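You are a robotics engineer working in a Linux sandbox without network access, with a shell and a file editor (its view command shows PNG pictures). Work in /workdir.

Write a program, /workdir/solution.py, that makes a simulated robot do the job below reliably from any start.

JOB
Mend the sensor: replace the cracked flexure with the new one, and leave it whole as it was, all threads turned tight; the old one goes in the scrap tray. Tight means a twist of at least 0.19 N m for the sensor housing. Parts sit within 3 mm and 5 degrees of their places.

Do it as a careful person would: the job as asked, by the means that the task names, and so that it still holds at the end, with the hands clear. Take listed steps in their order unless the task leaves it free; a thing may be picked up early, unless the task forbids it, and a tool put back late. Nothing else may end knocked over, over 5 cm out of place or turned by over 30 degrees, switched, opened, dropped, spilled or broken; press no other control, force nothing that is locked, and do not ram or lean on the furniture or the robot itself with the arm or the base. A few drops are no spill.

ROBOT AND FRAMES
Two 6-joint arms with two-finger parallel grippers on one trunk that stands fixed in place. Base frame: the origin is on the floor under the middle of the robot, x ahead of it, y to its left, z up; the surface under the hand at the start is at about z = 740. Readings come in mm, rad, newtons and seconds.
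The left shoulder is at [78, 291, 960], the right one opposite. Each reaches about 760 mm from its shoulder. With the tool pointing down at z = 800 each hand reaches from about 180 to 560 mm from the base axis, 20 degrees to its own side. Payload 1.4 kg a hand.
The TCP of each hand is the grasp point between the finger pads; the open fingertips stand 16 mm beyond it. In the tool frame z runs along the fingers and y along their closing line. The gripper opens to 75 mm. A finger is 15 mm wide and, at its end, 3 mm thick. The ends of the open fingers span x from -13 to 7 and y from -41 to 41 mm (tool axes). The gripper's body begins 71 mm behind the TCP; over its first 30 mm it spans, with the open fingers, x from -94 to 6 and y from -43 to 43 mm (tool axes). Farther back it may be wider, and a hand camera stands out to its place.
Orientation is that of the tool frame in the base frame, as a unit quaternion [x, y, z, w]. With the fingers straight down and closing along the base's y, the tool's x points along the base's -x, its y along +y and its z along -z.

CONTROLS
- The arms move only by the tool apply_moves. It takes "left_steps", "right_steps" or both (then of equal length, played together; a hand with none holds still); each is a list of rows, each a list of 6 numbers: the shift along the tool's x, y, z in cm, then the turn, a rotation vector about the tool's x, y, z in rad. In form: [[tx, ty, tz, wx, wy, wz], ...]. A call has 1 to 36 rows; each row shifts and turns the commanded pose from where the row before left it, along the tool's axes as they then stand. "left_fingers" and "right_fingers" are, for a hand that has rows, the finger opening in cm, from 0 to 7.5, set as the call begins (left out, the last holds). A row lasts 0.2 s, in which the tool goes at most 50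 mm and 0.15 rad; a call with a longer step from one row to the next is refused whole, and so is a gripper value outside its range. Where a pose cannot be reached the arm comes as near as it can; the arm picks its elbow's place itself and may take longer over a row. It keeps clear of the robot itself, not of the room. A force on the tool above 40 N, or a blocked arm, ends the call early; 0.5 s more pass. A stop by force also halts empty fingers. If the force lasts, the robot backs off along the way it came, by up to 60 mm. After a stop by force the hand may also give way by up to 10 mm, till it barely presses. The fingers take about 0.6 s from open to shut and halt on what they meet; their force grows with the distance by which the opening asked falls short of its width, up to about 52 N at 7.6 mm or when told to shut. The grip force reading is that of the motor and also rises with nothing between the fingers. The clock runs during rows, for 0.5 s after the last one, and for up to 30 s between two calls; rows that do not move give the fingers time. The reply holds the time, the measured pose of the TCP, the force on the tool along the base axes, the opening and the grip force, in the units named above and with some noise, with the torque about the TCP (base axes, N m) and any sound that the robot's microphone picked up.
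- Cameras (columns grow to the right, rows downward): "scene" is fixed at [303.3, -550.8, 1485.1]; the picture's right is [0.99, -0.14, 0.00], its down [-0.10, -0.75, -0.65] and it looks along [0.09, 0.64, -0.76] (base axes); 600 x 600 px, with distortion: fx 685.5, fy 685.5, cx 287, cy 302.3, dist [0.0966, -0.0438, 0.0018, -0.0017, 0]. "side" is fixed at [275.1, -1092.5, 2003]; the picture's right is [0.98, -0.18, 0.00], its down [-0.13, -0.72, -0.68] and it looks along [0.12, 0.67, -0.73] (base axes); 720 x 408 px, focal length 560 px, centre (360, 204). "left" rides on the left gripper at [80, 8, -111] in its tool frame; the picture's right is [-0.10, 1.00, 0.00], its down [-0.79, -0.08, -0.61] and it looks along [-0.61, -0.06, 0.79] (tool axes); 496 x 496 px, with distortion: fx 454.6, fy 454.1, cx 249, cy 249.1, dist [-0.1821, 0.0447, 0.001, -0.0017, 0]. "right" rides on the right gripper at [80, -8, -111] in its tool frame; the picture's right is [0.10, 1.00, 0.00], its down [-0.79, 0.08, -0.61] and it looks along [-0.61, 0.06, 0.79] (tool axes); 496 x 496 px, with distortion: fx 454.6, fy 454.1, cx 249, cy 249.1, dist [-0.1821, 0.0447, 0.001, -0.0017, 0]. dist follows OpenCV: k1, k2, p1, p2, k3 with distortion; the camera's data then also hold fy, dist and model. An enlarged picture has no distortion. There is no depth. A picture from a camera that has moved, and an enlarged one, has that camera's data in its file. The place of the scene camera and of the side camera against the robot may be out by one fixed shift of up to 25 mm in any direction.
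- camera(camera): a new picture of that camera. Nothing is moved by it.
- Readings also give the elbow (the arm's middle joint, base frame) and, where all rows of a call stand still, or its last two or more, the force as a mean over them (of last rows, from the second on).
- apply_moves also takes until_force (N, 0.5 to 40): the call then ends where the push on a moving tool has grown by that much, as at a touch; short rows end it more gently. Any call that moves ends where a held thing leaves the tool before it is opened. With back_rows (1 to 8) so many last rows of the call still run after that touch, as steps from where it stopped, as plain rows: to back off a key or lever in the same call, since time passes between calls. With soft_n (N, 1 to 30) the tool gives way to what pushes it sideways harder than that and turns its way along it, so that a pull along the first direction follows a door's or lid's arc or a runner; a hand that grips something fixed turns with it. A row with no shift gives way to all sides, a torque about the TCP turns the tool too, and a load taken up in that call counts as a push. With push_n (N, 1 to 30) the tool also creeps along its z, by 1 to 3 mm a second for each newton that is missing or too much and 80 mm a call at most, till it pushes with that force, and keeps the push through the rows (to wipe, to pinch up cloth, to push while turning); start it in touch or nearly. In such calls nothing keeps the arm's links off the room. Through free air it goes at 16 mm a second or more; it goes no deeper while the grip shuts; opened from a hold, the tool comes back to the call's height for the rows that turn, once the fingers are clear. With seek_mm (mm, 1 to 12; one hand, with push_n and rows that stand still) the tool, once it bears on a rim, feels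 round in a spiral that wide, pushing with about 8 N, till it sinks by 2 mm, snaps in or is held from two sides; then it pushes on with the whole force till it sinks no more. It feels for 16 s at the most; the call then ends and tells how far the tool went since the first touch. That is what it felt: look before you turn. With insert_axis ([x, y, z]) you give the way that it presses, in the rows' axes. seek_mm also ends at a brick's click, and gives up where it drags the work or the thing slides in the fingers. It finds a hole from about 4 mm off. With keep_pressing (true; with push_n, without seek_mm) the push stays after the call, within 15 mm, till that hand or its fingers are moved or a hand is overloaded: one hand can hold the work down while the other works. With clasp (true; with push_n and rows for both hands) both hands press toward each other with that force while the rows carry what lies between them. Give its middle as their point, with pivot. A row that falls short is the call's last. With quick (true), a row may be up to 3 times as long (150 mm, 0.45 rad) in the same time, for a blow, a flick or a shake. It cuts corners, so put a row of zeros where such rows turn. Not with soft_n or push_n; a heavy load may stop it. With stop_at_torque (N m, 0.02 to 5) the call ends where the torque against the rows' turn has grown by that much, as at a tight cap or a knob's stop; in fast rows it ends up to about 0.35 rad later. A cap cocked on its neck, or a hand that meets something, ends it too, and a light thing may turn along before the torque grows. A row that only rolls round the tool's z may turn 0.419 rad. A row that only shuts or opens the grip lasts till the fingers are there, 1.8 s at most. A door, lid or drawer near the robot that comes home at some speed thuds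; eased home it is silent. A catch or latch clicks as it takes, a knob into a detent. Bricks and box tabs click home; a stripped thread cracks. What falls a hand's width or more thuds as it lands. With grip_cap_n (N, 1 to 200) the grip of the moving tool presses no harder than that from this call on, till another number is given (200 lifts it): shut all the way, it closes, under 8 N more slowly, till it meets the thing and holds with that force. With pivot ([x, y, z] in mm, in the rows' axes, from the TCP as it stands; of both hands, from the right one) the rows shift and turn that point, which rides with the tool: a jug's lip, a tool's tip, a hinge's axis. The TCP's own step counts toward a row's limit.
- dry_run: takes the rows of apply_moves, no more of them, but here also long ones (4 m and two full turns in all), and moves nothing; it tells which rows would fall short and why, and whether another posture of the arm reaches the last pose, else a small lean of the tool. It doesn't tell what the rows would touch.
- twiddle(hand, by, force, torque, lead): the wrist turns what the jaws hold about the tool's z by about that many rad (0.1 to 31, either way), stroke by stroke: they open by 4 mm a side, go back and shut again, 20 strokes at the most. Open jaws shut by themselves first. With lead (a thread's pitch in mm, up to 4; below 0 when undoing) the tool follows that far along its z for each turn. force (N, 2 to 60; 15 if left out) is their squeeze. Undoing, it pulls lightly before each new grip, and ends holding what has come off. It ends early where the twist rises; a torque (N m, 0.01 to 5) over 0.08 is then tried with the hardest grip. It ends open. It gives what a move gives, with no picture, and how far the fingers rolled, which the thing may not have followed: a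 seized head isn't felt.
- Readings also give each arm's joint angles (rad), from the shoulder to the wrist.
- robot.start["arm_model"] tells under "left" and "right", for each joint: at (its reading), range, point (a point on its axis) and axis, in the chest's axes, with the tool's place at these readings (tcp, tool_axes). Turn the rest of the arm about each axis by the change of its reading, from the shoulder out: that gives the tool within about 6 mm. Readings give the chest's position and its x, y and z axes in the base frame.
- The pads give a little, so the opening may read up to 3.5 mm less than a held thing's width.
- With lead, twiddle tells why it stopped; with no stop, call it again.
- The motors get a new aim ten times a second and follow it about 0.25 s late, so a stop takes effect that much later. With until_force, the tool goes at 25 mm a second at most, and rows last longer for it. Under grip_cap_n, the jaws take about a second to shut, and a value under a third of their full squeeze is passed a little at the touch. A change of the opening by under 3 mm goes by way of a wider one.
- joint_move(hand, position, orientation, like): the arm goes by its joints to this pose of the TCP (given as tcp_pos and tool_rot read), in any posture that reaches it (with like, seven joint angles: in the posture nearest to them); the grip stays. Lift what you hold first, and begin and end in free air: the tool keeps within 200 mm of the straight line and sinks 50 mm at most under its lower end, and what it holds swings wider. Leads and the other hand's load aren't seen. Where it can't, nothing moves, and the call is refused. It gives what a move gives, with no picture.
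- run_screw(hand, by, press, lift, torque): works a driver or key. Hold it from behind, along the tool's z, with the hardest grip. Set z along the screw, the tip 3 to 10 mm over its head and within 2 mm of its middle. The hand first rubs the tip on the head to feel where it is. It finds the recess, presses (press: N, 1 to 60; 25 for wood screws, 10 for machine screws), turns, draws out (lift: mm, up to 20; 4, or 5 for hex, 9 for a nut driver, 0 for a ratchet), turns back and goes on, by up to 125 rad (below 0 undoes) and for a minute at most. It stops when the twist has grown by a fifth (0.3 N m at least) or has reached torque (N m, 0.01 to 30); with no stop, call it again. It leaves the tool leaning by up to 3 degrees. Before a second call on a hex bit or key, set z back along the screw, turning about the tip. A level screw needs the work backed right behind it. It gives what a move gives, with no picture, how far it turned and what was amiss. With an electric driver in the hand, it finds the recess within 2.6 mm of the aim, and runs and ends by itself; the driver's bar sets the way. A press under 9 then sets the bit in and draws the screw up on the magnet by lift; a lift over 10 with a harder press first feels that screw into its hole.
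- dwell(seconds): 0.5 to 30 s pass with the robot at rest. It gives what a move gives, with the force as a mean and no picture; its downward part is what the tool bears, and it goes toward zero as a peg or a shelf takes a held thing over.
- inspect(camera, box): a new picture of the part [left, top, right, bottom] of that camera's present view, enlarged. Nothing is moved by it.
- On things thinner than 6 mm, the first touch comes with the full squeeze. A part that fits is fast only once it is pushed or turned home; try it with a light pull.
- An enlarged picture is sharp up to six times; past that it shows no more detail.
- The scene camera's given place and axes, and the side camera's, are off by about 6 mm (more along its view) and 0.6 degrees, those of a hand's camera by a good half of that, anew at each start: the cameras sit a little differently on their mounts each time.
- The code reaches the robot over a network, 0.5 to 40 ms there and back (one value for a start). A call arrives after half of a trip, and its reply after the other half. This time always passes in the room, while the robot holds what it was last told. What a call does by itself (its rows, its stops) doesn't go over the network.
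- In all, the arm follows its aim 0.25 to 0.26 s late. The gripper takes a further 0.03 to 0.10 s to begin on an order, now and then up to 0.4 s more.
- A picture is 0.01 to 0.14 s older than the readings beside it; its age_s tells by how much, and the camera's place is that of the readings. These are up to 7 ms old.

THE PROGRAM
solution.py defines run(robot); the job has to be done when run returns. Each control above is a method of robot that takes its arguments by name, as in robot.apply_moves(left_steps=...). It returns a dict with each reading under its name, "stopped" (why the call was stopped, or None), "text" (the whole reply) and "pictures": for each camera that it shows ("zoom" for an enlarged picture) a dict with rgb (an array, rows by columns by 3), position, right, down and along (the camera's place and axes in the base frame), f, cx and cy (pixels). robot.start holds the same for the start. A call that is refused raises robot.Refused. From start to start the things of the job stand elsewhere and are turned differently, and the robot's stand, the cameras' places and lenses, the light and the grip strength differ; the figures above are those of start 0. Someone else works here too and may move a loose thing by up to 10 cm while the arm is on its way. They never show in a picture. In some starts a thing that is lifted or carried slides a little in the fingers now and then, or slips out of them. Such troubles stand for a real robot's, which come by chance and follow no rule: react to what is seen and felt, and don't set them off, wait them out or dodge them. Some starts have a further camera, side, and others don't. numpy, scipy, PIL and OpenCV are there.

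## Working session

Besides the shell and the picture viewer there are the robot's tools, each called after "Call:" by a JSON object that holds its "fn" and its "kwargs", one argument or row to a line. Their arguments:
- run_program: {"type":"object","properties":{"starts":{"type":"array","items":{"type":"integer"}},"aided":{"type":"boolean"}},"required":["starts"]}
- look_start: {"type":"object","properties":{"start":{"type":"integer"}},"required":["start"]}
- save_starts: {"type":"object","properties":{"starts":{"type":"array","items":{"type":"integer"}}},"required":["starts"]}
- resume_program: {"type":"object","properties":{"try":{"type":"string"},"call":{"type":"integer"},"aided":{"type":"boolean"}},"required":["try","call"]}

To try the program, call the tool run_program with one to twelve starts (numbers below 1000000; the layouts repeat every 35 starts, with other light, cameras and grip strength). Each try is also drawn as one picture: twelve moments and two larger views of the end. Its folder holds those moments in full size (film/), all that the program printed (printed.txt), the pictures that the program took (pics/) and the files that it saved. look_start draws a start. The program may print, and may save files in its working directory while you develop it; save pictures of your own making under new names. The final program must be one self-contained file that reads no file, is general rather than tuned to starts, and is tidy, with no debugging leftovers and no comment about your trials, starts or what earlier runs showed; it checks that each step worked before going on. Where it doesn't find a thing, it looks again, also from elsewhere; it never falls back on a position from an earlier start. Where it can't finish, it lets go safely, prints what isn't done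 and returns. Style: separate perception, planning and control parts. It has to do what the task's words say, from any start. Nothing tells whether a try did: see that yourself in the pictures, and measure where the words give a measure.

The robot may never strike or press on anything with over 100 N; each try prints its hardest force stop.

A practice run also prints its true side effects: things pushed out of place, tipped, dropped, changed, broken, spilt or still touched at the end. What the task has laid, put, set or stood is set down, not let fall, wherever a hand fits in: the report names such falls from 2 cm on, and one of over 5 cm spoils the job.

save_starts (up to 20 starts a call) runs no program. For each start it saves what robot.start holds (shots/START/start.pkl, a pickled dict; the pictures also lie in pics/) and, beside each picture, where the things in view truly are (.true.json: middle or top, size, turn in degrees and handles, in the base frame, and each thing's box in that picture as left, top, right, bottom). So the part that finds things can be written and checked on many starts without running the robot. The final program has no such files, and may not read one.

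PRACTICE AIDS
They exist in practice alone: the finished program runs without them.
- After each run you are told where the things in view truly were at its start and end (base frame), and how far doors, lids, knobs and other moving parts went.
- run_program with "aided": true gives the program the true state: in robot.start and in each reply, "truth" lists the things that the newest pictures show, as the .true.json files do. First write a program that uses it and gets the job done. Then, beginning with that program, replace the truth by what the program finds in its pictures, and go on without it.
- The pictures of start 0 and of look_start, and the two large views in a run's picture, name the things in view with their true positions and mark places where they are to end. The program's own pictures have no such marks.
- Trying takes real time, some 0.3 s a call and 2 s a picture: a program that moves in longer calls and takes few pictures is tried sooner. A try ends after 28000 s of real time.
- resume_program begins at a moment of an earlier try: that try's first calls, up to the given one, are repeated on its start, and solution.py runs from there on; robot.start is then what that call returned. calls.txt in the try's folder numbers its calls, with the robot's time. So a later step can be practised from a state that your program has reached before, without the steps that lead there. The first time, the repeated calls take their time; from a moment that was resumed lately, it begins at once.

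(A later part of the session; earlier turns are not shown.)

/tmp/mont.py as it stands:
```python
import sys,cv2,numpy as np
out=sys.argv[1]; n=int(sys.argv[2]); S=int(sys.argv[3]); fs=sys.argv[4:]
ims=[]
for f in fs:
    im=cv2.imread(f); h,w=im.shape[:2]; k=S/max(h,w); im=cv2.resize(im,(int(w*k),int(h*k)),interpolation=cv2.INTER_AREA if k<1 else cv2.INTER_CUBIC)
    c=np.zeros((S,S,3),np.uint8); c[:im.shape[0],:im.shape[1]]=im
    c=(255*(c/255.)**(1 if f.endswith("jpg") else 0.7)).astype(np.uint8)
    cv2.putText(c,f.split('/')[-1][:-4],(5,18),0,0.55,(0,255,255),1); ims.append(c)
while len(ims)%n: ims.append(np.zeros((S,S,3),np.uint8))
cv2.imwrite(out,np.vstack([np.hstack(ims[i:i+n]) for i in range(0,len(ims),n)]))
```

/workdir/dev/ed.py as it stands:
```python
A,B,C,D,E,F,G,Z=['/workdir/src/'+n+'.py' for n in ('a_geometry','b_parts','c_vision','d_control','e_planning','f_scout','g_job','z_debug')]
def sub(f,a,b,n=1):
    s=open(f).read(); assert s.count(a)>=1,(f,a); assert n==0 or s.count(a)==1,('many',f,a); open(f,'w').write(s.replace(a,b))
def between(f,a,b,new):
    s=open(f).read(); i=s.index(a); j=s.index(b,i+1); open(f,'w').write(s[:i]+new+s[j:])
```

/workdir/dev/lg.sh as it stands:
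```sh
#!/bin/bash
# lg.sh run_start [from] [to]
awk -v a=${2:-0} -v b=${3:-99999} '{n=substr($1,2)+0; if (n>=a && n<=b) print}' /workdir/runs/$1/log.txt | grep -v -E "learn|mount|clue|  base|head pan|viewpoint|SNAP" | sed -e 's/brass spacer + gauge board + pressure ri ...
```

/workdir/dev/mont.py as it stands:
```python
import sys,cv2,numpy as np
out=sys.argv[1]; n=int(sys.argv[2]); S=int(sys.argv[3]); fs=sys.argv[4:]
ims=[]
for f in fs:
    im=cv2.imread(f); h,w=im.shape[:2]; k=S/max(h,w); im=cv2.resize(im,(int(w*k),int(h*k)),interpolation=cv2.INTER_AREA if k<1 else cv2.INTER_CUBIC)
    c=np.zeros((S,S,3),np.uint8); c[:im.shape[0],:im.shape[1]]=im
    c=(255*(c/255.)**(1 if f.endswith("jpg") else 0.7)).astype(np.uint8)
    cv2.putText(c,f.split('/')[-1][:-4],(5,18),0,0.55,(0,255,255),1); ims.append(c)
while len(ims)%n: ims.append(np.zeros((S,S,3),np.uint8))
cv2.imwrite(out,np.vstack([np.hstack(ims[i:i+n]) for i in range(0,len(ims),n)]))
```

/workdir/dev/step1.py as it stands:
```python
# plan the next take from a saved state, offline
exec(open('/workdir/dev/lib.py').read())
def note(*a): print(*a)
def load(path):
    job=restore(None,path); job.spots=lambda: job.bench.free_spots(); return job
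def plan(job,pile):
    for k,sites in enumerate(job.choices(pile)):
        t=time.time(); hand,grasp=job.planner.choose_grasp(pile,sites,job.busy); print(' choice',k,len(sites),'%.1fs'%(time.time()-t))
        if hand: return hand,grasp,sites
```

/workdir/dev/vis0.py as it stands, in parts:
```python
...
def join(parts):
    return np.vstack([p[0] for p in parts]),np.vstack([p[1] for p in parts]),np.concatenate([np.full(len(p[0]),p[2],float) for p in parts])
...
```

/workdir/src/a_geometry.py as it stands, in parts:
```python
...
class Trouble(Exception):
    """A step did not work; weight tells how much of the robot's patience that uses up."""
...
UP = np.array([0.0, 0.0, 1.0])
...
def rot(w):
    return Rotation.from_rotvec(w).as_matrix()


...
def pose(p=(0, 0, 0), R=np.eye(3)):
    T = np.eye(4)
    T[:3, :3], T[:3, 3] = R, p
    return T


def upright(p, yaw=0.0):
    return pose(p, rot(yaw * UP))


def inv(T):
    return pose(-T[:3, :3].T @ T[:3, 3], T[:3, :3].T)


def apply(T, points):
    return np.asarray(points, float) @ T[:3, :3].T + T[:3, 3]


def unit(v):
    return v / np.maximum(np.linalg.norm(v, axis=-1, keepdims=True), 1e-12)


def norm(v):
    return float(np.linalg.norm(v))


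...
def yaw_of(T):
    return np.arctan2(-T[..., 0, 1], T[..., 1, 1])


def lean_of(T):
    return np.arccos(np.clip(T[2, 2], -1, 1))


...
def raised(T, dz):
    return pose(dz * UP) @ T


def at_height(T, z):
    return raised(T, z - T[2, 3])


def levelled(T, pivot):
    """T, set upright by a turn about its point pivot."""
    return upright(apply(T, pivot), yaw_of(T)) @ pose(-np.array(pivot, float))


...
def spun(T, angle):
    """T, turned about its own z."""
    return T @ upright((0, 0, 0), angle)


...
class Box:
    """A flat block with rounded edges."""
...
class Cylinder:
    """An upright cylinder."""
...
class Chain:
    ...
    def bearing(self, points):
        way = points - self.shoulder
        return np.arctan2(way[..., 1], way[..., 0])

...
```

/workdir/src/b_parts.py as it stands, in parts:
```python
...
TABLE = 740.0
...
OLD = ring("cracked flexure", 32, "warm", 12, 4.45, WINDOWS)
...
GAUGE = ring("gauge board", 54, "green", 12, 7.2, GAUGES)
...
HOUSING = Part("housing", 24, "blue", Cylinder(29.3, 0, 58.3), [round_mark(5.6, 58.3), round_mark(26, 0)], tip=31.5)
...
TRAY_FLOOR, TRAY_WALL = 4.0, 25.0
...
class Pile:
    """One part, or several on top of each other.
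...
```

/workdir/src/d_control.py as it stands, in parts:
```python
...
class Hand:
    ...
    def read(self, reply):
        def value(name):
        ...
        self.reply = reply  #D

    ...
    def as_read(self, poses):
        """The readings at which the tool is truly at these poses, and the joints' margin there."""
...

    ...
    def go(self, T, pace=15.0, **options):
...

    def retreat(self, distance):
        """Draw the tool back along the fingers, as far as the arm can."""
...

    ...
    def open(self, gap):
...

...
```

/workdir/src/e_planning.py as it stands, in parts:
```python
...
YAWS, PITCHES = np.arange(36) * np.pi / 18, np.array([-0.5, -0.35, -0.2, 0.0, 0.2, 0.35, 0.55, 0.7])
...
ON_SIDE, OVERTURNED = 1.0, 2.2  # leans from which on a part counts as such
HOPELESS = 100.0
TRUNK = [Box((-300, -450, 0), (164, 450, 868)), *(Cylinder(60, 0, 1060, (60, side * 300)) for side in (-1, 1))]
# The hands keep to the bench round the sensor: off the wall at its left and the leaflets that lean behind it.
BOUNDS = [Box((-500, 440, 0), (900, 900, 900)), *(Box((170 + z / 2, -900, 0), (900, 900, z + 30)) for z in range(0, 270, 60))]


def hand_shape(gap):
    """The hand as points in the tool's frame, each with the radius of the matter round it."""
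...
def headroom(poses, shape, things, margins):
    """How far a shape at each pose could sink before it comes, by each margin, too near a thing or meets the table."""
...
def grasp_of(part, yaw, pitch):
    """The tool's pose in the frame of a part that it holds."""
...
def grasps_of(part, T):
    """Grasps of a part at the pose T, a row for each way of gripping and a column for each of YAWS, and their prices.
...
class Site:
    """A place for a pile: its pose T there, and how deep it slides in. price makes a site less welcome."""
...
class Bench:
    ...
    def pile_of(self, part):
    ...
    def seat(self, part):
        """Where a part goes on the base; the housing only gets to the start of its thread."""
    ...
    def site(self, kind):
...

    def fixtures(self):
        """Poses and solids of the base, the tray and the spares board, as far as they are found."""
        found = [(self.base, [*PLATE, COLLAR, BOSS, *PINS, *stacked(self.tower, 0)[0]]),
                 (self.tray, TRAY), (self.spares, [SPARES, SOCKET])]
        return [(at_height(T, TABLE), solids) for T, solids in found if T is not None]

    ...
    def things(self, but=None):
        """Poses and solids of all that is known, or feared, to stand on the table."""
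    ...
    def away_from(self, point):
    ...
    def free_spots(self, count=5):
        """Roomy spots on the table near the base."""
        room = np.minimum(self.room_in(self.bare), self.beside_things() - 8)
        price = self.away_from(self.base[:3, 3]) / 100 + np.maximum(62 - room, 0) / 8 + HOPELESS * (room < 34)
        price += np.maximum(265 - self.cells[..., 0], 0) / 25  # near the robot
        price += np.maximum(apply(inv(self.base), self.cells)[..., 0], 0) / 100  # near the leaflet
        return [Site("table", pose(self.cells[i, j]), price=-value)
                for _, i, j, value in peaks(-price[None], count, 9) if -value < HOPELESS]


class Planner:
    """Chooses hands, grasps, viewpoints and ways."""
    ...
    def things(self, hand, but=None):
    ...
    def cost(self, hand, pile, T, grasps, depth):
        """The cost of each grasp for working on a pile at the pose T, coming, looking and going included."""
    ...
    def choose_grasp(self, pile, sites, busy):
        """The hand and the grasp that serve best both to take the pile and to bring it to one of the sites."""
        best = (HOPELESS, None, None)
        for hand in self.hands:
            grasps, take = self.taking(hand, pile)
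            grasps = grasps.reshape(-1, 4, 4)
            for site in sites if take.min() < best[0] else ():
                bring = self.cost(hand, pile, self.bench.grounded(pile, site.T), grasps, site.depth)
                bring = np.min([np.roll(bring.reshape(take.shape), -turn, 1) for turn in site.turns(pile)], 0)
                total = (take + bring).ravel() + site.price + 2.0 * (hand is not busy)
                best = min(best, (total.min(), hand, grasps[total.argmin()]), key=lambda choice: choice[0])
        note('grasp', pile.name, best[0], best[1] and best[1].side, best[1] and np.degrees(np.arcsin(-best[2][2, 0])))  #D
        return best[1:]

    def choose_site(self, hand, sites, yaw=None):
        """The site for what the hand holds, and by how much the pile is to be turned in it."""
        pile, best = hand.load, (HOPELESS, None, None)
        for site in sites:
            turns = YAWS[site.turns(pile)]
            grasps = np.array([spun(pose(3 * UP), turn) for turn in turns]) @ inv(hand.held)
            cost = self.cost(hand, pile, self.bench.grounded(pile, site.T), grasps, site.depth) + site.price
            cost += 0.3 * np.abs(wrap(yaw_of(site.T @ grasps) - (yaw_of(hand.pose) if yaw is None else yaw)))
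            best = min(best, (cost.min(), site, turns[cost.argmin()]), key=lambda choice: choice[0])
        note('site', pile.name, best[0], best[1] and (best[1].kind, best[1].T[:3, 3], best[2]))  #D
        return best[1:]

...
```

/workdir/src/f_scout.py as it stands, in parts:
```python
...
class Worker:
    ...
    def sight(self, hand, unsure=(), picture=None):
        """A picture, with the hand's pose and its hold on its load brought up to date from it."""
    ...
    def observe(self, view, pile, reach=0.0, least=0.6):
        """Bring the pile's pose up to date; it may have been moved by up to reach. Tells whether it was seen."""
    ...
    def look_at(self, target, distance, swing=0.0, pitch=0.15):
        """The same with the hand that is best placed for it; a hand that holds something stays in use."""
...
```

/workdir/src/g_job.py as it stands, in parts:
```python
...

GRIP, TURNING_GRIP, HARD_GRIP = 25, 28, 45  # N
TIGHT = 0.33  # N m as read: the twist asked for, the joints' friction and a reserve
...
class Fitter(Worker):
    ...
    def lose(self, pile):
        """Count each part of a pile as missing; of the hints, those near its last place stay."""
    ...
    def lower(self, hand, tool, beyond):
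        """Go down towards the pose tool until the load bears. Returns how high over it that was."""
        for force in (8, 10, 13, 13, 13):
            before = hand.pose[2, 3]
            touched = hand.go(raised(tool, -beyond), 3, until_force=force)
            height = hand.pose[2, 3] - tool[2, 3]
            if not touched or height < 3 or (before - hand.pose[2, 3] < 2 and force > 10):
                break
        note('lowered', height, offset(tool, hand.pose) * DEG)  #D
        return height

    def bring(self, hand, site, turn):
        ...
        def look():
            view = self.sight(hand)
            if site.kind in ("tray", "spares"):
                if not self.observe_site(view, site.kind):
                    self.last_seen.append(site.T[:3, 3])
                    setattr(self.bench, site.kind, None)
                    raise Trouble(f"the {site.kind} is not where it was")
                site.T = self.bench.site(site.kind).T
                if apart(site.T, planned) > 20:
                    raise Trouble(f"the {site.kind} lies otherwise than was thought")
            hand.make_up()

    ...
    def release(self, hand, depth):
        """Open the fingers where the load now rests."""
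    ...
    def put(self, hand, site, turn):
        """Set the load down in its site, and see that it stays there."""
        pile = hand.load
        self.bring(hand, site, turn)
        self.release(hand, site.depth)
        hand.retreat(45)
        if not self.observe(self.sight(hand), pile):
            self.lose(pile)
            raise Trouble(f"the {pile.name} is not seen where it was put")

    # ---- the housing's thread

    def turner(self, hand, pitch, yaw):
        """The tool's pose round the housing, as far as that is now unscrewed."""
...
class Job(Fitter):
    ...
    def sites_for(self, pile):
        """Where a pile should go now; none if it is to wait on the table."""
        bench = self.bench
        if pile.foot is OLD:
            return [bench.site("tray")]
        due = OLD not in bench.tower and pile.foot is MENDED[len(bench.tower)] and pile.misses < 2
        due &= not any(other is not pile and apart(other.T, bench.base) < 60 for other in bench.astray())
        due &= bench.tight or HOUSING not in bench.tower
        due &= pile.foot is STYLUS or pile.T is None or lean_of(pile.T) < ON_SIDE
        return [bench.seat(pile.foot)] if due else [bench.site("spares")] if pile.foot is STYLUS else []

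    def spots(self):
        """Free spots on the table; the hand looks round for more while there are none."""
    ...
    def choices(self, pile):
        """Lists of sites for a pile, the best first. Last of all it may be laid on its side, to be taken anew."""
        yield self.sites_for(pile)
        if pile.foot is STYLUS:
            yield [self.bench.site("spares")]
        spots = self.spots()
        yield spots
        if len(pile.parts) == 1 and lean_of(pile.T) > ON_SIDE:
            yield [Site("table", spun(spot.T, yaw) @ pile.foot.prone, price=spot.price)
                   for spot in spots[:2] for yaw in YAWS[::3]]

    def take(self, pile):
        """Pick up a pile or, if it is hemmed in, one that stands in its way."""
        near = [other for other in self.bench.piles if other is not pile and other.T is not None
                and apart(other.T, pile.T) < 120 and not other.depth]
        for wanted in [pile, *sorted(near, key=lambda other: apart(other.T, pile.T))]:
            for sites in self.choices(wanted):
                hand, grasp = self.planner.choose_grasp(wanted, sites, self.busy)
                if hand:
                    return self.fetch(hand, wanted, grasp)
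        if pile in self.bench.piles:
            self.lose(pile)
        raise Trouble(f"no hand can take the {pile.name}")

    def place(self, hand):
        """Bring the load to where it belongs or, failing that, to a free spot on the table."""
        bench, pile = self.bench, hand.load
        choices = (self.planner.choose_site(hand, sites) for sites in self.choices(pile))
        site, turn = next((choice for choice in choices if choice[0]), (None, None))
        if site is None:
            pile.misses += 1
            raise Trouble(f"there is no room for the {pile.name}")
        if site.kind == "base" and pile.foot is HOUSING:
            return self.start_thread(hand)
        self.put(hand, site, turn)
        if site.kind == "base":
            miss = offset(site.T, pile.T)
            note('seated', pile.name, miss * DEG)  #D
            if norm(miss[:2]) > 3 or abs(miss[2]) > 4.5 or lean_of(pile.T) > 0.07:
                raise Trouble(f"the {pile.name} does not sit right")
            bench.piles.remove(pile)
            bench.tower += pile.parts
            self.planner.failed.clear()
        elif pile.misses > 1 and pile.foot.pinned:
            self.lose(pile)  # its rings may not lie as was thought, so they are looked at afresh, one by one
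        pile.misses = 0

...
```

```bash
cd /workdir; ls shots/24 shots/24/pics; python dev/mont.py /tmp/m.png 2 700 shots/24/pics/*.png; python - <<'E'
import json,glob,pickle
seen={}
for f in glob.glob('/workdir/shots/24/pics/*.true.json'):
    d=json.load(open(f))
    for t in (d if isinstance(d,list) else d.get('things',[])):
        seen[t['name']]=t
for n,t in seen.items(): print(n,{k:v for k,v in t.items() if k not in('name','box','handles')})
s=pickle.load(open('/workdir/shots/24/start.pkl','rb')); print(s['chest position'],s['chest axes'],s['left_tcp_pos'],s['right_tcp_pos'])
E
cat dev/plan1.py dev/lib.py
```

```text
shots/24:
pics
start.pkl

shots/24/pics:
000_left.json
000_left.png
000_left.true.json
000_right.json
000_right.png
000_right.true.json
000_scene.json
000_scene.png
000_scene.true.json
000_side.json
000_side.png
000_side.true.json
new flexure {'centre': [426.0, -96.0, 746.0], 'size': [50.0, 50.0, 12.0], 'yaw': -109.0, 'tilt': 0, 'foot_top_z': [740.0, 752.0]}
stylus {'centre': [541.0, -202.0, 821.0], 'size': [18.0, 18.0, 91.0], 'yaw': -135.0, 'tilt': 0, 'foot_top_z': [776.0, 867.0]}
sensor housing {'centre': [541.0, -202.0, 793.0], 'size': [58.0, 58.0, 58.0], 'yaw': -135.0, 'tilt': 0, 'foot_top_z': [764.0, 822.0]}
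scrap tray {'top': [669.0, -66.0, 744.0], 'size': [104.0, 104.0], 'yaw': -163.0}
green spares board {'centre': [396.0, -290.0, 758.0], 'size': [90.0, 170.0, 36.0], 'yaw': -135.0, 'tilt': 0, 'foot_top_z': [740.0, 776.0]}
pattern projector {'centre': [201.0, -308.0, 771.0], 'size': [28.0, 42.0, 50.0], 'yaw': -135.0, 'tilt': 0, 'foot_top_z': [746.0, 796.0]}
diffuser ring {'centre': [254.0, -371.0, 751.0], 'size': [54.0, 54.0, 10.0], 'yaw': -135.0, 'tilt': 0, 'foot_top_z': [746.0, 756.0]}
ring light {'centre': [317.0, -433.0, 752.0], 'size': [54.0, 54.0, 12.0], 'yaw': -135.0, 'tilt': 0, 'foot_top_z': [746.0, 758.0]}
grey projector board {'centre': [262.0, -431.0, 748.0], 'size': [150.0, 330.0, 16.0], 'yaw': -135.0, 'tilt': 0, 'foot_top_z': [740.0, 756.0]}
spacer {'centre': [209.0, -442.0, 761.0], 'size': [18.0, 18.0, 30.0], 'yaw': -135.0, 'tilt': 0, 'foot_top_z': [746.0, 776.0]}
knurled nut {'centre': [170.0, -403.0, 754.0], 'size': [27.0, 27.0, 16.0], 'yaw': -135.0, 'tilt': 0, 'foot_top_z': [746.0, 762.0]}
camera {'centre': [377.0, -493.0, 766.0], 'size': [42.0, 42.0, 40.0], 'yaw': -135.0, 'tilt': 0, 'foot_top_z': [746.0, 786.0]}
lens cap {'centre': [264.0, -493.0, 752.0], 'size': [41.0, 41.0, 12.0], 'yaw': -135.0, 'tilt': 0, 'foot_top_z': [746.0, 758.0]}
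long lens {'centre': [322.0, -548.0, 774.0], 'size': [34.0, 34.0, 55.0], 'yaw': -135.0, 'tilt': 0, 'foot_top_z': [746.0, 801.0]}
[-0.1, 0.0, 959.9] [[1.0, -0.0002, 0.0], [0.0002, 1.0, 0.0], [0.0, 0.0, 1.0]] [307.6, 300.7, 1022.6] [331.4, -252.8, 1022.3]
exec(open('/workdir/dev/lib.py').read())
os.chdir('/tmp')
class R:
    def __init__(s,start): s.start=start; s.truth={}
def world(k):
    st=pickle.load(open(f'/workdir/shots/{k}/start.pkl','rb'))
    th={}
    for f in glob.glob(f'/workdir/shots/{k}/pics/*.true.json'):
        for t in json.load(open(f))['things']:
            if 'centre' in t: th[t['name']]=t
    job=Job(R(st))
    h=th['sensor housing']; print('' if len({'new flexure','green spares board','scrap tray'}&set(th))==3 else '(guess)',end='')
    b=job.bench=job.planner.bench=Bench(upright([*h['centre'][:2],TABLE],np.radians(h['yaw']+90)))
    b.bare[2:-2,2:-2]=True
    t=th.get('scrap tray',{'centre':[h['centre'][0]+60,h['centre'][1]+170],'yaw':0}); b.tray=upright([*t['centre'][:2],TABLE],np.radians(t['yaw']))
    t=th.get('green spares board',{'centre':[h['centre'][0]-40,h['centre'][1]-165],'yaw':-90}); b.spares=upright([*t['centre'][:2],TABLE],np.radians(t['yaw']+90))
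    t=th.get('new flexure',{'centre':[h['centre'][0]-40,h['centre'][1]+105,746]}); b.piles[0].T=upright([*t['centre'][:2],t['centre'][2]-6])
    return job,th
if __name__=='__main__':
  out=[]
  def note(*a): out.append(a)
  for k in range(20):
    job,th=world(k); b=job.bench; new=b.piles[0]; res=[]
    b.tower=list(AS_FOUND)
    job.planner.choose_grasp(new,b.free_spots(),None); res.append(out[-1][2:4])
    b.tower=[]
    job.planner.choose_grasp(new,[b.seat(NEW)],None); res.append(out[-1][2:4])
    b.piles.append(Pile([STYLUS],b.site('spares').T,30))
    job.planner.choose_grasp(new,[b.seat(NEW)],None); res.append(out[-1][2:4])
    b.tower=AS_FOUND[:-1]; b.piles=b.piles[1:]
    job.planner.choose_grasp(b.piles[0],[b.seat(STYLUS)],None); res.append(out[-1][2:4])
    print(k,b.base[:2,3],'new',new.T[:3,3],'socket',b.site('spares').T[:2,3].round(),[(round(float(c),1),s) for c,s in res])
import glob,sys,time,json
for _f in sorted(glob.glob('/workdir/src/*.py')): exec(compile(''.join(l if not l.rstrip().endswith('#F') else '\n' for l in open(_f)),_f,'exec'))
def draw(view,fits,k=1.5):
    im=cv2.resize((255*(view.rgb[:,:,::-1]/255.)**0.7).astype(np.uint8),None,fx=k,fy=k,interpolation=cv2.INTER_CUBIC)
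    for f in fits:
        if f is None or not hasattr(f,'points'): continue
        for (u,v),g in zip(view.project(apply(f.T,f.points)),f.good):
            cv2.circle(im,(int(((u+.5)*k-.5)*16),int(((v+.5)*k-.5)*16)),13,(0,255,0) if g else (0,0,255),-1,cv2.LINE_AA,4)
    return im
def sheet(ims,n,S,out='/tmp/m.png'):
    ims=[cv2.resize(i,(S,S),interpolation=cv2.INTER_AREA) for i in ims]
    while len(ims)%n: ims.append(np.zeros((S,S,3),np.uint8))
    cv2.imwrite(out,np.vstack([np.hstack(ims[i:i+n]) for i in range(0,len(ims),n)]))
```

View /tmp/m.png

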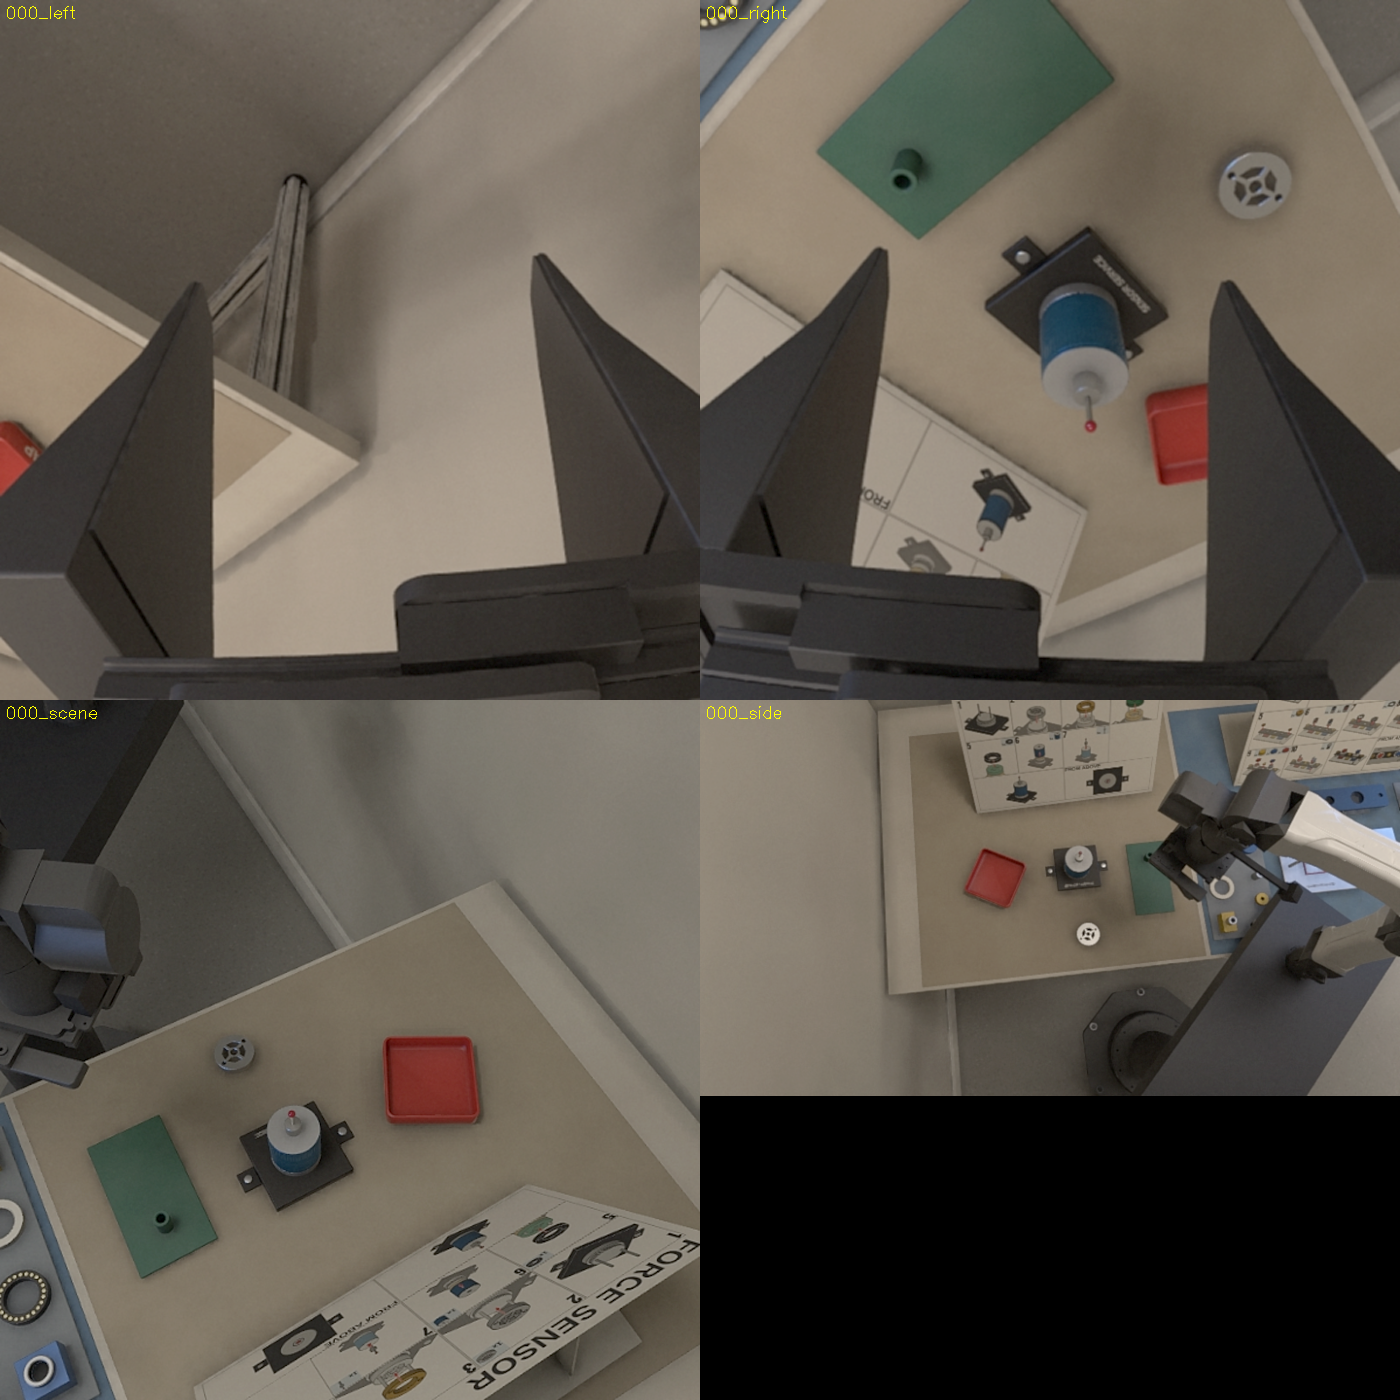

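```bash
cd /workdir; ls runs/028_start24/states | sort -n | head -8; ls runs/028_start59/states | sort -n | head -12;  W=200 dev/lg.sh 028_start24 0 175 | grep -E "STEP|grasp|site|TROUB" | cut -c1-200; cat > dev/t24.py <<'E'
exec(open('/workdir/dev/step1.py').read())
job=load(sys.argv[1]); b=job.bench; pl=job.planner
print(b.base[:3,3],b.tray[:3,3],np.degrees(yaw_of(b.tray)),[(p.name,p.T[:3,3].round()) for p in b.piles],[p.name for p in b.tower])
b.piles=[p for p in b.piles if p.foot is not HOUSING]
pile=Pile([OLD],b.seat(OLD).T,44)
for hand in job.hands:
  print(hand.side,'shoulder',apply(hand.trunk,hand.chain.shoulder), norm((apply(hand.trunk,hand.chain.shoulder)-b.tray[:3,3])[:2]))
  bear=hand.chain.bearing(b.tray[:3,3])
  for shift in (0,12,20):
    for gp,tilt in ((.55,0),(.7,0),(.7,.1),(.7,.2),(.7,.3),(.55,.35),(.8,0)):
        out=[]
        for dy in (-0.3,0,0.3):
            T=upright(b.tray[:3,3]+[-shift*np.cos(bear),-shift*np.sin(bear),4+25*np.sin(tilt)],bear+dy)@pose(R=rot([0,-tilt,0]))
            tool=(T@grasp_of(OLD,0,gp))[None]
            m=hand.as_read(np.r_[tool,raised(tool,46)])[1]
            out.append('m %.2f %.2f room %s'%(*m,headroom(tool,hand_shape(66),b.things(),(3,8))[:,0].round()))
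        print(shift,gp,tilt,' | '.join(out))
E
```

```text
0.pkl
31.pkl
44.pkl
55.pkl
116.pkl
125.pkl
136.pkl
145.pkl
5.pkl
52.pkl
65.pkl
76.pkl
141.pkl
150.pkl
163.pkl
172.pkl
185.pkl
194.pkl
205.pkl
214.pkl
[0] === STEP ['OLD', 'S', 'G', 'C', 'housing', 'stylus'] [('NEW', None)] [None, None]
[31] site tray 1.00 140 [ 7.25 1.82 3.31 -0.07 0.37 -2.03]
[31] === STEP ['OLD', 'S', 'G', 'C', 'housing', 'stylus'] [('NEW', ([ 403.6, -107.6, 738.7]))] [None, None]
[31] grasp stylus 1.00 right 20.05
[41] at grasp [ 0.42 0.03 -0.89 0.03 -0.18 0.22]
[44] === STEP ['OLD', 'S', 'G', 'C', 'housing'] [('NEW', ([ 403.6, -107.6, 738.7]))] [None, 'stylus']
[44] site stylus 0.00 ('spares', ([ 409.02, -334.22, 746.01]), (0.0))
[47] site spares 0.86 135 [-0.63 -0.85 0.15 0.05 -0.21 0.23]
[49] site spares 0.85 127 [-0.25 -0.18 -0.41 -0.01 -0. -0.03]
[51] over site TRUTH [427.0, -322.0, 827.0] yaw -135.0 tilt 0 mine [ 408.4 -335.4 826.7] yaw -44 lean 0.2 [ 0.26 -0.39 1.13 0.22 0.08 0.42]
[55] === STEP ['OLD', 'S', 'G', 'C', 'housing'] [('NEW', ([ 403.6, -107.6, 738.7])), ('stylus', ([ 407.8, -335.1, 746.8]))] [None, None]
[70] at grasp [ 0.92 -0.35 -0.55 -0.06 0.06 0.09]
[116] === STEP ['OLD', 'S', 'G', 'C'] [('NEW', ([ 403.6, -107.6, 738.7])), ('stylus', ([ 407.8, -335.1, 746.8]))] [None, 'housing']
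[116] site housing 100.00 None
[116] site housing 1.52 ('table', ([506.44, -72.1 , 740. ]), (5.934119456780721))
[125] === STEP ['OLD', 'S', 'G', 'C'] [('NEW', ([ 403.6, -107.6, 738.7])), ('stylus', ([ 407.8, -335.1, 746.8])), ('housing', ([506.7, -73. , 742. ]))] [None, None]
[125] grasp STACK 100.00 None None
[125] grasp STACK 3.88 right 11.46
[133] at grasp [ 0.02 -0.57 -0.56 -0.26 0.15 0.18]
[136] === STEP ['OLD'] [('NEW', ([ 403.6, -107.6, 738.7])), ('stylus', ([ 407.8, -335.1, 746.8])), ('housing', ([506.7, -73. , 742. ]))] [None, 'STACK']
[136] site STACK 100.00 None
[136] site STACK 3.06 ('table', ([ 531.44, -347.1 , 740. ]), (5.585053606381854))
[145] === STEP ['OLD'] [('NEW', ([ 403.6, -107.6, 738.7])), ('stylus', ([ 407.8, -335.1, 746.8])), ('housing', ([506.7, -73. , 742. ])), ('STACK', ([ 532.6, -345.1, 740.6]))] [None, None]
[145] grasp OLD 100.00 None None
[145] grasp OLD 4.88 right 31.51
[152] at grasp [ 0.38 -0.33 0.56 -0.14 -0.15 -0.04]
[155] === STEP [] [('NEW', ([ 403.6, -107.6, 738.7])), ('stylus', ([ 407.8, -335.1, 746.8])), ('housing', ([506.7, -73. , 742. ])), ('STACK', ([ 532.6, -345.1, 740.6]))] [None, 'OLD']
[155] site OLD 100.00 None
[155] site OLD 4.18 ('table', ([536.44, 22.9 , 740. ]), (0.3490658503988659))
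[165] !!! TROUBLE the OLD is not seen where it was put
[165] === STEP [] [('NEW', ([ 403.6, -107.6, 738.7])), ('stylus', ([ 407.8, -335.1, 746.8])), ('housing', ([506.7, -73. , 742. ])), ('STACK', ([ 532.6, -345.1, 740.6])), ('OLD', None)] [None, None]
[171] === STEP [] [('NEW', ([ 403.6, -107.6, 738.7])), ('stylus', ([ 407.8, -335.1, 746.8])), ('housing', ([506.7, -73. , 742. ])), ('STACK', ([ 532.6, -345.1, 740.6])), ('OLD', ([534.6, 22.1, 742.9])
[171] grasp OLD 100.00 None None
[171] grasp OLD 5.83 right 40.11
```

```bash
cd /workdir; python dev/t24.py runs/028_start24/states/145.pkl | grep -A22 ^right;  W=200 dev/lg.sh 028_start59 0 230 | grep -E "grasp|site|TROUB" | grep -v -E "at grasp|over site"| cut -c1-150;  python dev/t24.py runs/028_start59/states/172.pkl | grep -A22 ^right
```

```text
right shoulder [  23.21 -319.48  920.35] 672.3168713857568
0 0.55 0 m -21.89 -25.68 room [7. 7.] | m -20.18 -23.80 room [7. 7.] | m -21.92 -25.72 room [ 7. -3.]
0 0.7 0 m -2.48 -9.86 room [7. 7.] | m -1.04 -8.45 room [7. 7.] | m -2.18 -9.81 room [-24. -24.]
0 0.7 0.1 m 0.13 0.03 room [9. 7.] | m 0.28 0.23 room [9. 9.] | m 0.15 0.06 room [-37. -37.]
0 0.7 0.2 m 0.48 0.46 room [11.  7.] | m 0.58 0.56 room [11. 11.] | m 0.49 0.47 room [-51. -51.]
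0 0.7 0.3 m 0.68 0.68 room [10.  7.] | m 0.76 0.76 room [-2. -2.] | m 0.69 0.69 room [-64. -64.]
0 0.55 0.35 m 0.50 0.48 room [14. 10.] | m 0.60 0.57 room [14. 14.] | m 0.51 0.49 room [-48. -48.]
0 0.8 0 m 0.10 -0.01 room [7. 5.] | m 0.26 0.21 room [7. 7.] | m 0.12 0.02 room [-40. -40.]
12 0.55 0 m -17.31 -21.34 room [7. 7.] | m -14.72 -18.86 room [7. 7.] | m -17.32 -21.41 room [-3. -3.]
12 0.7 0 m -4.57 -5.44 room [7. 7.] | m -0.03 -1.94 room [7. 7.] | m -3.22 -6.84 room [-24. -24.]
12 0.7 0.1 m 0.37 0.32 room [9. 7.] | m 0.46 0.43 room [9. 9.] | m 0.38 0.33 room [-37. -37.]
12 0.7 0.2 m 0.62 0.60 room [11.  7.] | m 0.70 0.68 room [11. 11.] | m 0.63 0.61 room [-51. -51.]
12 0.7 0.3 m 0.79 0.79 room [10.  7.] | m 0.86 0.86 room [-2. -2.] | m 0.80 0.80 room [-64. -64.]
12 0.55 0.35 m 0.64 0.61 room [14. 10.] | m 0.71 0.69 room [14. 14.] | m 0.64 0.62 room [-48. -48.]
12 0.8 0 m 0.35 0.30 room [7. 5.] | m 0.45 0.41 room [7. 7.] | m 0.36 0.32 room [-40. -40.]
20 0.55 0 m -13.74 -17.61 room [7. 7.] | m -12.09 -15.58 room [7. 7.] | m -13.68 -17.65 room [-3. -3.]
20 0.7 0 m 0.07 -1.18 room [7. 7.] | m 0.22 0.13 room [7. 7.] | m 0.09 -0.62 room [-24. -24.]
20 0.7 0.1 m 0.48 0.44 room [7. 7.] | m 0.56 0.53 room [9. 7.] | m 0.49 0.45 room [-37. -37.]
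20 0.7 0.2 m 0.70 0.68 room [7. 7.] | m 0.77 0.75 room [11.  7.] | m 0.71 0.69 room [-51. -51.]
20 0.7 0.3 m 0.86 0.85 room [7. 0.] | m 0.93 0.92 room [-2. -2.] | m 0.87 0.86 room [-34. -64.]
20 0.55 0.35 m 0.71 0.69 room [10.  2.] | m 0.79 0.77 room [14. 10.] | m 0.72 0.70 room [-18. -48.]
20 0.8 0 m 0.46 0.42 room [5. 5.] | m 0.55 0.51 room [7. 7.] | m 0.47 0.43 room [-40. -40.]
[40] site tray 0.58 56 [ -9.8 -10.02 -3.12 -2.45 0.91 -5.38]
[43] site tray 0.29 35 [ 18.34 10.64 4.67 0.57 0.75 -15.89]
[52] site tray 1.00 140 [ 9.32 -1.65 2.19 0.11 0.72 -2.15]
[52] grasp stylus 1.00 right 20.05
[65] site stylus 0.00 ('spares', ([ 386.09, -296.01, 745.44]), (0.0))
[68] site spares 0.85 137 [-1.79 -0.52 1.04 0.3 -0.2 0.23]
[70] site spares 0.87 136 [ 0.13 -0.26 -0.66 0.05 -0.09 -0.09]
[141] site housing 100.00 None
[141] site housing 1.49 ('table', ([503.67, -44.83, 740. ]), (6.1086523819801535))
[150] grasp STACK 100.00 None None
[150] grasp STACK 3.97 right 20.05
[163] site STACK 100.00 None
[163] site STACK 3.50 ('table', ([ 558.67, -299.83, 740. ]), (5.759586531581288))
[172] grasp OLD 100.00 None None
[172] grasp OLD 4.80 right 31.51
[185] site OLD 100.00 None
[185] site OLD 3.59 ('table', ([543.67, 45.17, 740. ]), (0.5235987755982988))
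[194] grasp OLD 100.00 None None
[194] grasp OLD 4.16 right 31.51
[205] site OLD 100.00 None
[205] site OLD 3.26 ('table', ([543.67, 45.17, 740. ]), (0.5235987755982988))
[214] grasp OLD 100.00 None None
[214] grasp OLD 4.33 right 31.51
[225] site OLD 100.00 None
[225] site OLD 3.63 ('table', ([543.67, 45.17, 740. ]), (0.3490658503988659))
right shoulder [   3.26 -244.86  922.13] 672.4771806630076
0 0.55 0 m -20.96 -26.06 room [6. 6.] | m -20.93 -24.62 room [6. 6.] | m -23.68 -28.10 room [ 6. -4.]
0 0.7 0 m -4.44 -4.72 room [5. 5.] | m -5.93 -9.65 room [5. 5.] | m -5.17 -10.73 room [-25. -25.]
0 0.7 0.1 m 0.23 0.16 room [8. 8.] | m 0.26 0.20 room [8. 6.] | m -1.15 -2.83 room [-38. -38.]
0 0.7 0.2 m 0.54 0.52 room [10.  6.] | m 0.56 0.54 room [10. -2.] | m 0.39 0.36 room [-52. -52.]
0 0.7 0.3 m 0.73 0.73 room [9. 6.] | m 0.75 0.74 room [ -3. -35.] | m 0.61 0.60 room [-65. -65.]
0 0.55 0.35 m 0.55 0.53 room [13.  9.] | m 0.58 0.56 room [13. -6.] | m 0.41 0.38 room [-49. -49.]
0 0.8 0 m 0.20 0.14 room [5. 5.] | m 0.23 0.18 room [5. 4.] | m -2.34 -3.30 room [-41. -41.]
12 0.55 0 m -16.59 -20.75 room [6. 6.] | m -14.89 -20.18 room [6. 6.] | m -19.65 -23.71 room [-4. -4.]
12 0.7 0 m -1.63 -4.84 room [5. 5.] | m -0.65 -3.44 room [5. 5.] | m -1.03 -9.99 room [-25. -25.]
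12 0.7 0.1 m 0.42 0.38 room [8. 8.] | m 0.44 0.40 room [ 8. -8.] | m 0.26 0.20 room [-38. -38.]
12 0.7 0.2 m 0.66 0.65 room [10. 10.] | m 0.68 0.66 room [ -2. -22.] | m 0.54 0.52 room [-52. -52.]
12 0.7 0.3 m 0.83 0.83 room [9. 9.] | m 0.85 0.85 room [-15. -35.] | m 0.72 0.72 room [-65. -65.]
12 0.55 0.35 m 0.68 0.66 room [13. 13.] | m 0.70 0.68 room [  1. -19.] | m 0.56 0.53 room [-49. -49.]
12 0.8 0 m 0.41 0.37 room [5. 5.] | m 0.43 0.39 room [  5. -11.] | m 0.24 0.18 room [-41. -41.]
20 0.55 0 m -11.84 -16.60 room [6. 6.] | m -13.23 -16.40 room [6. 6.] | m -16.43 -20.10 room [-4. -4.]
20 0.7 0 m 0.16 0.05 room [5. 5.] | m 0.19 0.09 room [5. 5.] | m -2.70 -6.48 room [-25. -25.]
20 0.7 0.1 m 0.52 0.49 room [8. 6.] | m 0.54 0.51 room [ 8. -8.] | m 0.39 0.34 room [-38. -38.]
20 0.7 0.2 m 0.74 0.72 room [6. 6.] | m 0.75 0.74 room [ -2. -22.] | m 0.63 0.61 room [-52. -52.]
20 0.7 0.3 m 0.89 0.89 room [6. 6.] | m 0.91 0.91 room [-15. -35.] | m 0.79 0.79 room [-65. -65.]
20 0.55 0.35 m 0.75 0.73 room [9. 9.] | m 0.77 0.75 room [  1. -19.] | m 0.64 0.62 room [-49. -49.]
20 0.8 0 m 0.51 0.48 room [5. 4.] | m 0.53 0.49 room [  5. -11.] | m 0.37 0.33 room [-41. -41.]
```

```bash
cd /workdir; cat > /tmp/e.py <<'E'
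exec(open('/workdir/dev/ed.py').read())
sub(E,'''TRUNK = [Box((-300, -450, 0), (164, 450, 868)), *(Cylinder(60, 0, 1060, (60, side * 300)) for side in (-1, 1))]
# The hands keep to the bench round the sensor: off the wall at its left and the leaflets that lean behind it.
BOUNDS = [Box((-500, 440, 0), (900, 900, 900)), *(Box((170 + z / 2, -900, 0), (900, 900, z + 30)) for z in range(0, 270, 60))]
''','''SHOULDERS = np.array([(60.0, -300, TABLE), (60.0, 300, TABLE)])  # as seen from above
TRUNK = [Box((-300, -450, 0), (164, 450, 868)), *(Cylinder(60, 0, 1060, shoulder[:2]) for shoulder in SHOULDERS)]
# The hands keep to the bench round the sensor: off the wall at its left and the leaflets that lean behind it.
BOUNDS = [Box((-500, 440, 0), (900, 900, 900)),
          *(Box((170 + z / 2, -900, 0), (900, 900, z + 30)) for z in range(0, 270, 60))]
''')
sub(E,'''    def fixtures(self):
''','''    def tray_sites(self):
        """The tray's middle and, for an arm that hardly reaches it, nearer places where a ring comes down aslant."""
        middle = self.site("tray")
        sites = [middle]
        for way, tilt in itertools.product(unit(self.tray[:3, 3] - SHOULDERS), (0.2, 0.35)):
            place = middle.T[:3, 3] - 45 * tilt * way + OLD.body.radius * np.sin(tilt) * UP
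            T = upright(place, np.arctan2(way[1], way[0])) @ pose(R=rot([0, -tilt, 0]))
            sites.append(Site("tray", T, middle.depth, price=2 + 5 * tilt))
        return sites

    def fixtures(self):
''')
sub(E,'''        price += np.maximum(apply(inv(self.base), self.cells)[..., 0], 0) / 100  # near the leaflet
''','''        price += np.maximum(apply(inv(self.base), self.cells)[..., 0], 0) / 100  # near the leaflet
        price += np.maximum(np.min([self.away_from(shoulder) for shoulder in SHOULDERS], 0) - 480, 0) / 40
        if self.tray is not None:  # a hand that reaches far comes in low, and needs a free lane
            way = min(self.tray[:3, 3] - SHOULDERS, key=norm)
            price += 4 * (norm(way) > 540) * (self.away_from(self.tray[:3, 3] - 140 * unit(way)) < 85)
''')
sub(E,'''        """The hand and the grasp that serve best both to take the pile and to bring it to one of the sites."""''',
'''        """The cost, the hand and the grasp that serve best to take the pile and to bring it to one of the sites."""''')
sub(E,'''np.degrees(np.arcsin(-best[2][2, 0])))  #D
        return best[1:]
''','''np.degrees(np.arcsin(-best[2][2, 0])))  #D
        return best

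    def prone_sites(self, part, spots):
        """Ways to lay a part on its side, priced by how well it could then be taken anew and stood up."""
        poses = [(spun(spot.T, yaw) @ part.prone, spot) for spot in spots for yaw in YAWS[::4]]
        return [Site("table", T, price=min(self.choose_grasp(Pile([part], T, fallen=True), [spot], None)[0], 40))
                for T, spot in poses]
''')
sub(G,'''            return [bench.site("tray")]''','''            return bench.tray_sites()''')
sub(G,'''            yield [Site("table", spun(spot.T, yaw) @ pile.foot.prone, price=spot.price)
                   for spot in spots[:2] for yaw in YAWS[::3]]
''','''            yield self.planner.prone_sites(pile.foot, spots[:3])
''')
sub(G,"hand, grasp = self.planner.choose_grasp(wanted, sites, self.busy)","_, hand, grasp = self.planner.choose_grasp(wanted, sites, self.busy)")
sub(G,'''            if site.kind in ("tray", "spares"):
                if not''','''            if site.kind in ("tray", "spares"):
                on_fixture = inv(getattr(self.bench, site.kind)) @ site.T
                if not''')
sub(G,'''                site.T = self.bench.site(site.kind).T
''','''                site.T = getattr(self.bench, site.kind) @ on_fixture
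''')
sub(G,'''        self.release(hand, site.depth)
        hand.retreat(45)
        if not self.observe(self.sight(hand), pile):
            self.lose(pile)
            raise Trouble(f"the {pile.name} is not seen where it was put")
''','''        self.release(hand, site.depth)
        if site.kind == "tray":
            pile.T = at_height(levelled(pile.T, (0, 0, 0)), TABLE + TRAY_FLOOR)
        hand.retreat(45)
        further = (self.look_at(pile.T[:3, 3], 210, swing) for swing in (0.0, 0.7))
        if not any(view and self.observe(view, pile) for view in itertools.chain([self.sight(hand)], further)):
            self.lose(pile)
            raise Trouble(f"the {pile.name} is not seen where it was put")
''')
sub(G,'''        self.put(hand, site, turn)
        if site.kind == "base":
''','''        if site.kind == "table" and not pile.hints[0].depth:  # a detour, which is not to be made over and over
            self.planner.failed.append((hand.side, spun(site.T, turn) @ inv(hand.held)))
        self.put(hand, site, turn)
        if site.kind == "base":
''')
sub(G,"GRIP, TURNING_GRIP, HARD_GRIP = 25, 28, 45  # N","GRIP, TURNING_GRIP, HARD_GRIP = 40, 28, 45  # N")
sub(G,'''        for force in (8, 10, 13, 13, 13):
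            before = hand.pose[2, 3]
            touched = hand.go(raised(tool, -beyond), 3, until_force=force)
''','''        for force, pace in ((8, 3), (10, 1.5), (13, 1.5), (13, 1.5), (13, 1.5)):
            before = hand.pose[2, 3]
            touched = hand.go(raised(tool, -beyond), pace, until_force=force)
''')
E
python /tmp/e.py; sed -i 's/hand,grasp=job.planner.choose_grasp/_,hand,grasp=job.planner.choose_grasp/' dev/step1.py
cat > /tmp/t.py <<'E'
exec(open('/workdir/dev/step1.py').read())
job=load('/workdir/runs/028_start22/states/241.pkl'); b=job.bench
print([(s.T[:2,3].round(),round(s.price,1)) for s in b.free_spots()])
h,g,sites=plan(job,b.pile_of(GAUGE))
print([round(s.price,1) for s in sites])
for f,k in (('24',116),('59',141)):
    job=load(f'/workdir/runs/028_start{f}/states/{k}.pkl'); b=job.bench
    print([(s.T[:2,3].round(),round(s.price,1)) for s in b.free_spots()])
    b.tower=[OLD]; s=b.seat(OLD); plan(job,Pile([OLD],s.T,s.depth))
E
python /tmp/t.py 2>&1 | grep -v "^grasp gauge board [0-9.]* \(None\|left\|right\)" 
```

```text
[(array([263., -18.]), np.float64(2.1)), (array([393., 207.]), np.float64(2.3)), (array([ 488., -103.]), np.float64(2.6)), (array([438., 207.]), np.float64(2.8)), (array([ 493., -153.]), np.float64(3.0))]
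 choice 0 0 0.3s
 choice 1 5 1.0s
 choice 2 27 5.9s
[40, 40, 40, 40, 40, 40, 40, 40, 40, 40, 40, 40, 40, 40, 40, 40, 40, np.float64(12.5), np.float64(9.4), 40, np.float64(7.4), 40, 40, 40, 40, 40, 40]
[(array([476., -47.]), np.float64(2.0)), (array([ 531., -347.]), np.float64(3.0)), (array([ 326., -152.]), np.float64(3.2)), (array([ 401., -187.]), np.float64(3.2)), (array([491.,  -2.]), np.float64(3.2))]
grasp cracked flexure 5.599800169652695 right 31.51267873219528
 choice 0 5 1.1s
[(array([489., -30.]), np.float64(2.2)), (array([484.,  15.]), np.float64(2.8)), (array([ 559., -300.]), np.float64(2.9)), (array([ 509., -320.]), np.float64(3.0)), (array([ 324., -110.]), np.float64(3.3))]
grasp cracked flexure 5.667676629293023 right 31.51267873219528
 choice 0 5 0.6s
```

```bash
cd /workdir; cat > /tmp/e.py <<'E'
exec(open('/workdir/dev/ed.py').read())
between(E,'''    def prone_sites(self''','''    def choose_site(''','''    def prone_sites(self, part, spots):
        """Ways to lay a part on its side, priced by how well it could then be taken anew and stood up."""
        pile = Pile([part], None, fallen=True)
        sites = [Site("table", spun(spot.T, yaw) @ part.prone, price=40.0) for spot in spots for yaw in YAWS[::3]]
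        grasps, price = grasps_of(part, sites[0].T)
        for hand in self.hands:
            bring = np.min([self.cost(hand, pile, spot.T, grasps.reshape(-1, 4, 4), 0) for spot in spots], 0)
            bring = bring.reshape(price.shape).min(1) + price[:, 0]
            useful = bring < HOPELESS
            for site in sites if useful.any() else ():
                site.price = min(site.price, *self.cost(hand, pile, site.T, grasps[useful, 0], 0) + bring[useful])
        return sorted(sites, key=lambda site: site.price)[:30]

''')
sub(E,'''        """The cost, the hand and the grasp that serve best to take the pile and to bring it to one of the sites."""''',
'''        """The hand and the grasp that serve best both to take the pile and to bring it to one of the sites."""''')
sub(E,'''np.degrees(np.arcsin(-best[2][2, 0])))  #D
        return best
''','''np.degrees(np.arcsin(-best[2][2, 0])))  #D
        return best[1:]
''')
sub(G,"_, hand, grasp = self.planner.choose_grasp(wanted, sites, self.busy)","hand, grasp = self.planner.choose_grasp(wanted, sites, self.busy)")
sub(G,"prone_sites(pile.foot, spots[:3])","prone_sites(pile.foot, spots)")
sub(G,'''        if len(pile.parts) == 1 and lean_of(pile.T) > ON_SIDE:
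            yield''','''        if spots and len(pile.parts) == 1 and lean_of(pile.T) > ON_SIDE:
            yield''')
E
python /tmp/e.py; sed -i 's/_,hand,grasp=job.planner.choose_grasp/hand,grasp=job.planner.choose_grasp/' dev/step1.py; sed -i 's/round(s.price,1)/round(float(s.price),1)/g' /tmp/t.py;  time python /tmp/t.py
```

```text
[(array([263., -18.]), 2.1), (array([393., 207.]), 2.3), (array([ 488., -103.]), 2.6), (array([438., 207.]), 2.8), (array([ 493., -153.]), 3.0)]
grasp gauge board 100.0 None None
 choice 0 0 0.3s
grasp gauge board 100.0 None None
 choice 1 5 1.1s
grasp gauge board 10.825899022335323 right -51.56620156177411
 choice 2 30 3.8s
[0.7, 0.7, 1.9, 3.2, 3.7, 3.9, 3.9, 4.6, 5.1, 5.9, 8.0, 8.6, 9.6, 10.8, 10.8, 11.1, 11.1, 11.7, 12.4, 12.7, 15.1, 18.3, 40.0, 40.0, 40.0, 40.0, 40.0, 40.0, 40.0, 40.0]
[(array([476., -47.]), 2.0), (array([ 531., -347.]), 3.0), (array([ 326., -152.]), 3.2), (array([ 401., -187.]), 3.2), (array([491.,  -2.]), 3.2)]
grasp cracked flexure 5.599800169652695 right 31.51267873219528
 choice 0 5 0.5s
[(array([489., -30.]), 2.2), (array([484.,  15.]), 2.8), (array([ 559., -300.]), 2.9), (array([ 509., -320.]), 3.0), (array([ 324., -110.]), 3.3)]
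grasp cracked flexure 5.667676629293023 right 31.51267873219528
 choice 0 5 0.5s
real	0m16.693s
user	0m16.131s
sys	0m0.229s
```

```bash
cd /workdir; grep -n "TROUBLE" runs/028_start33/log.txt runs/028_start27/log.txt runs/028_start34/log.txt runs/028_start29/log.txt | cut -c1-220; grep -n "row 23" runs/028_start33/trace.txt | cut -c1-300
```

```text
runs/028_start33/log.txt:147:[145 279s 581] !!! TROUBLE the left hand was stopped: stopped in row 23 (left hand): the force on the tool passed its limit at 40 N (the readings are from after the stop); the commanded pose 
runs/028_start33/log.txt:151:[148 282s 588] !!! TROUBLE the new flexure is not where it was
runs/028_start27/log.txt:132:[82 110s 230] !!! TROUBLE the stylus is not seen where it was put
runs/028_start27/log.txt:285:[261 408s 753] !!! TROUBLE the housing lies otherwise than was thought
runs/028_start34/log.txt:161:[114 154s 317] !!! TROUBLE the stylus is not seen where it was put
85:[145 279s] l n=23 fingers=6.6 p=[564.1 117.9 845.5] lag=[ 5.8 -3.1 21.4  0.3 -2.4 -0.3] yaw=-35 F=[-2.4, 0.9, -2.1] T=[0.0, -0.06, 0.01] gap=66.4 stopped in row 23 (left hand): the force on the tool passed its limit at 40 N (the readings are from after the 
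```

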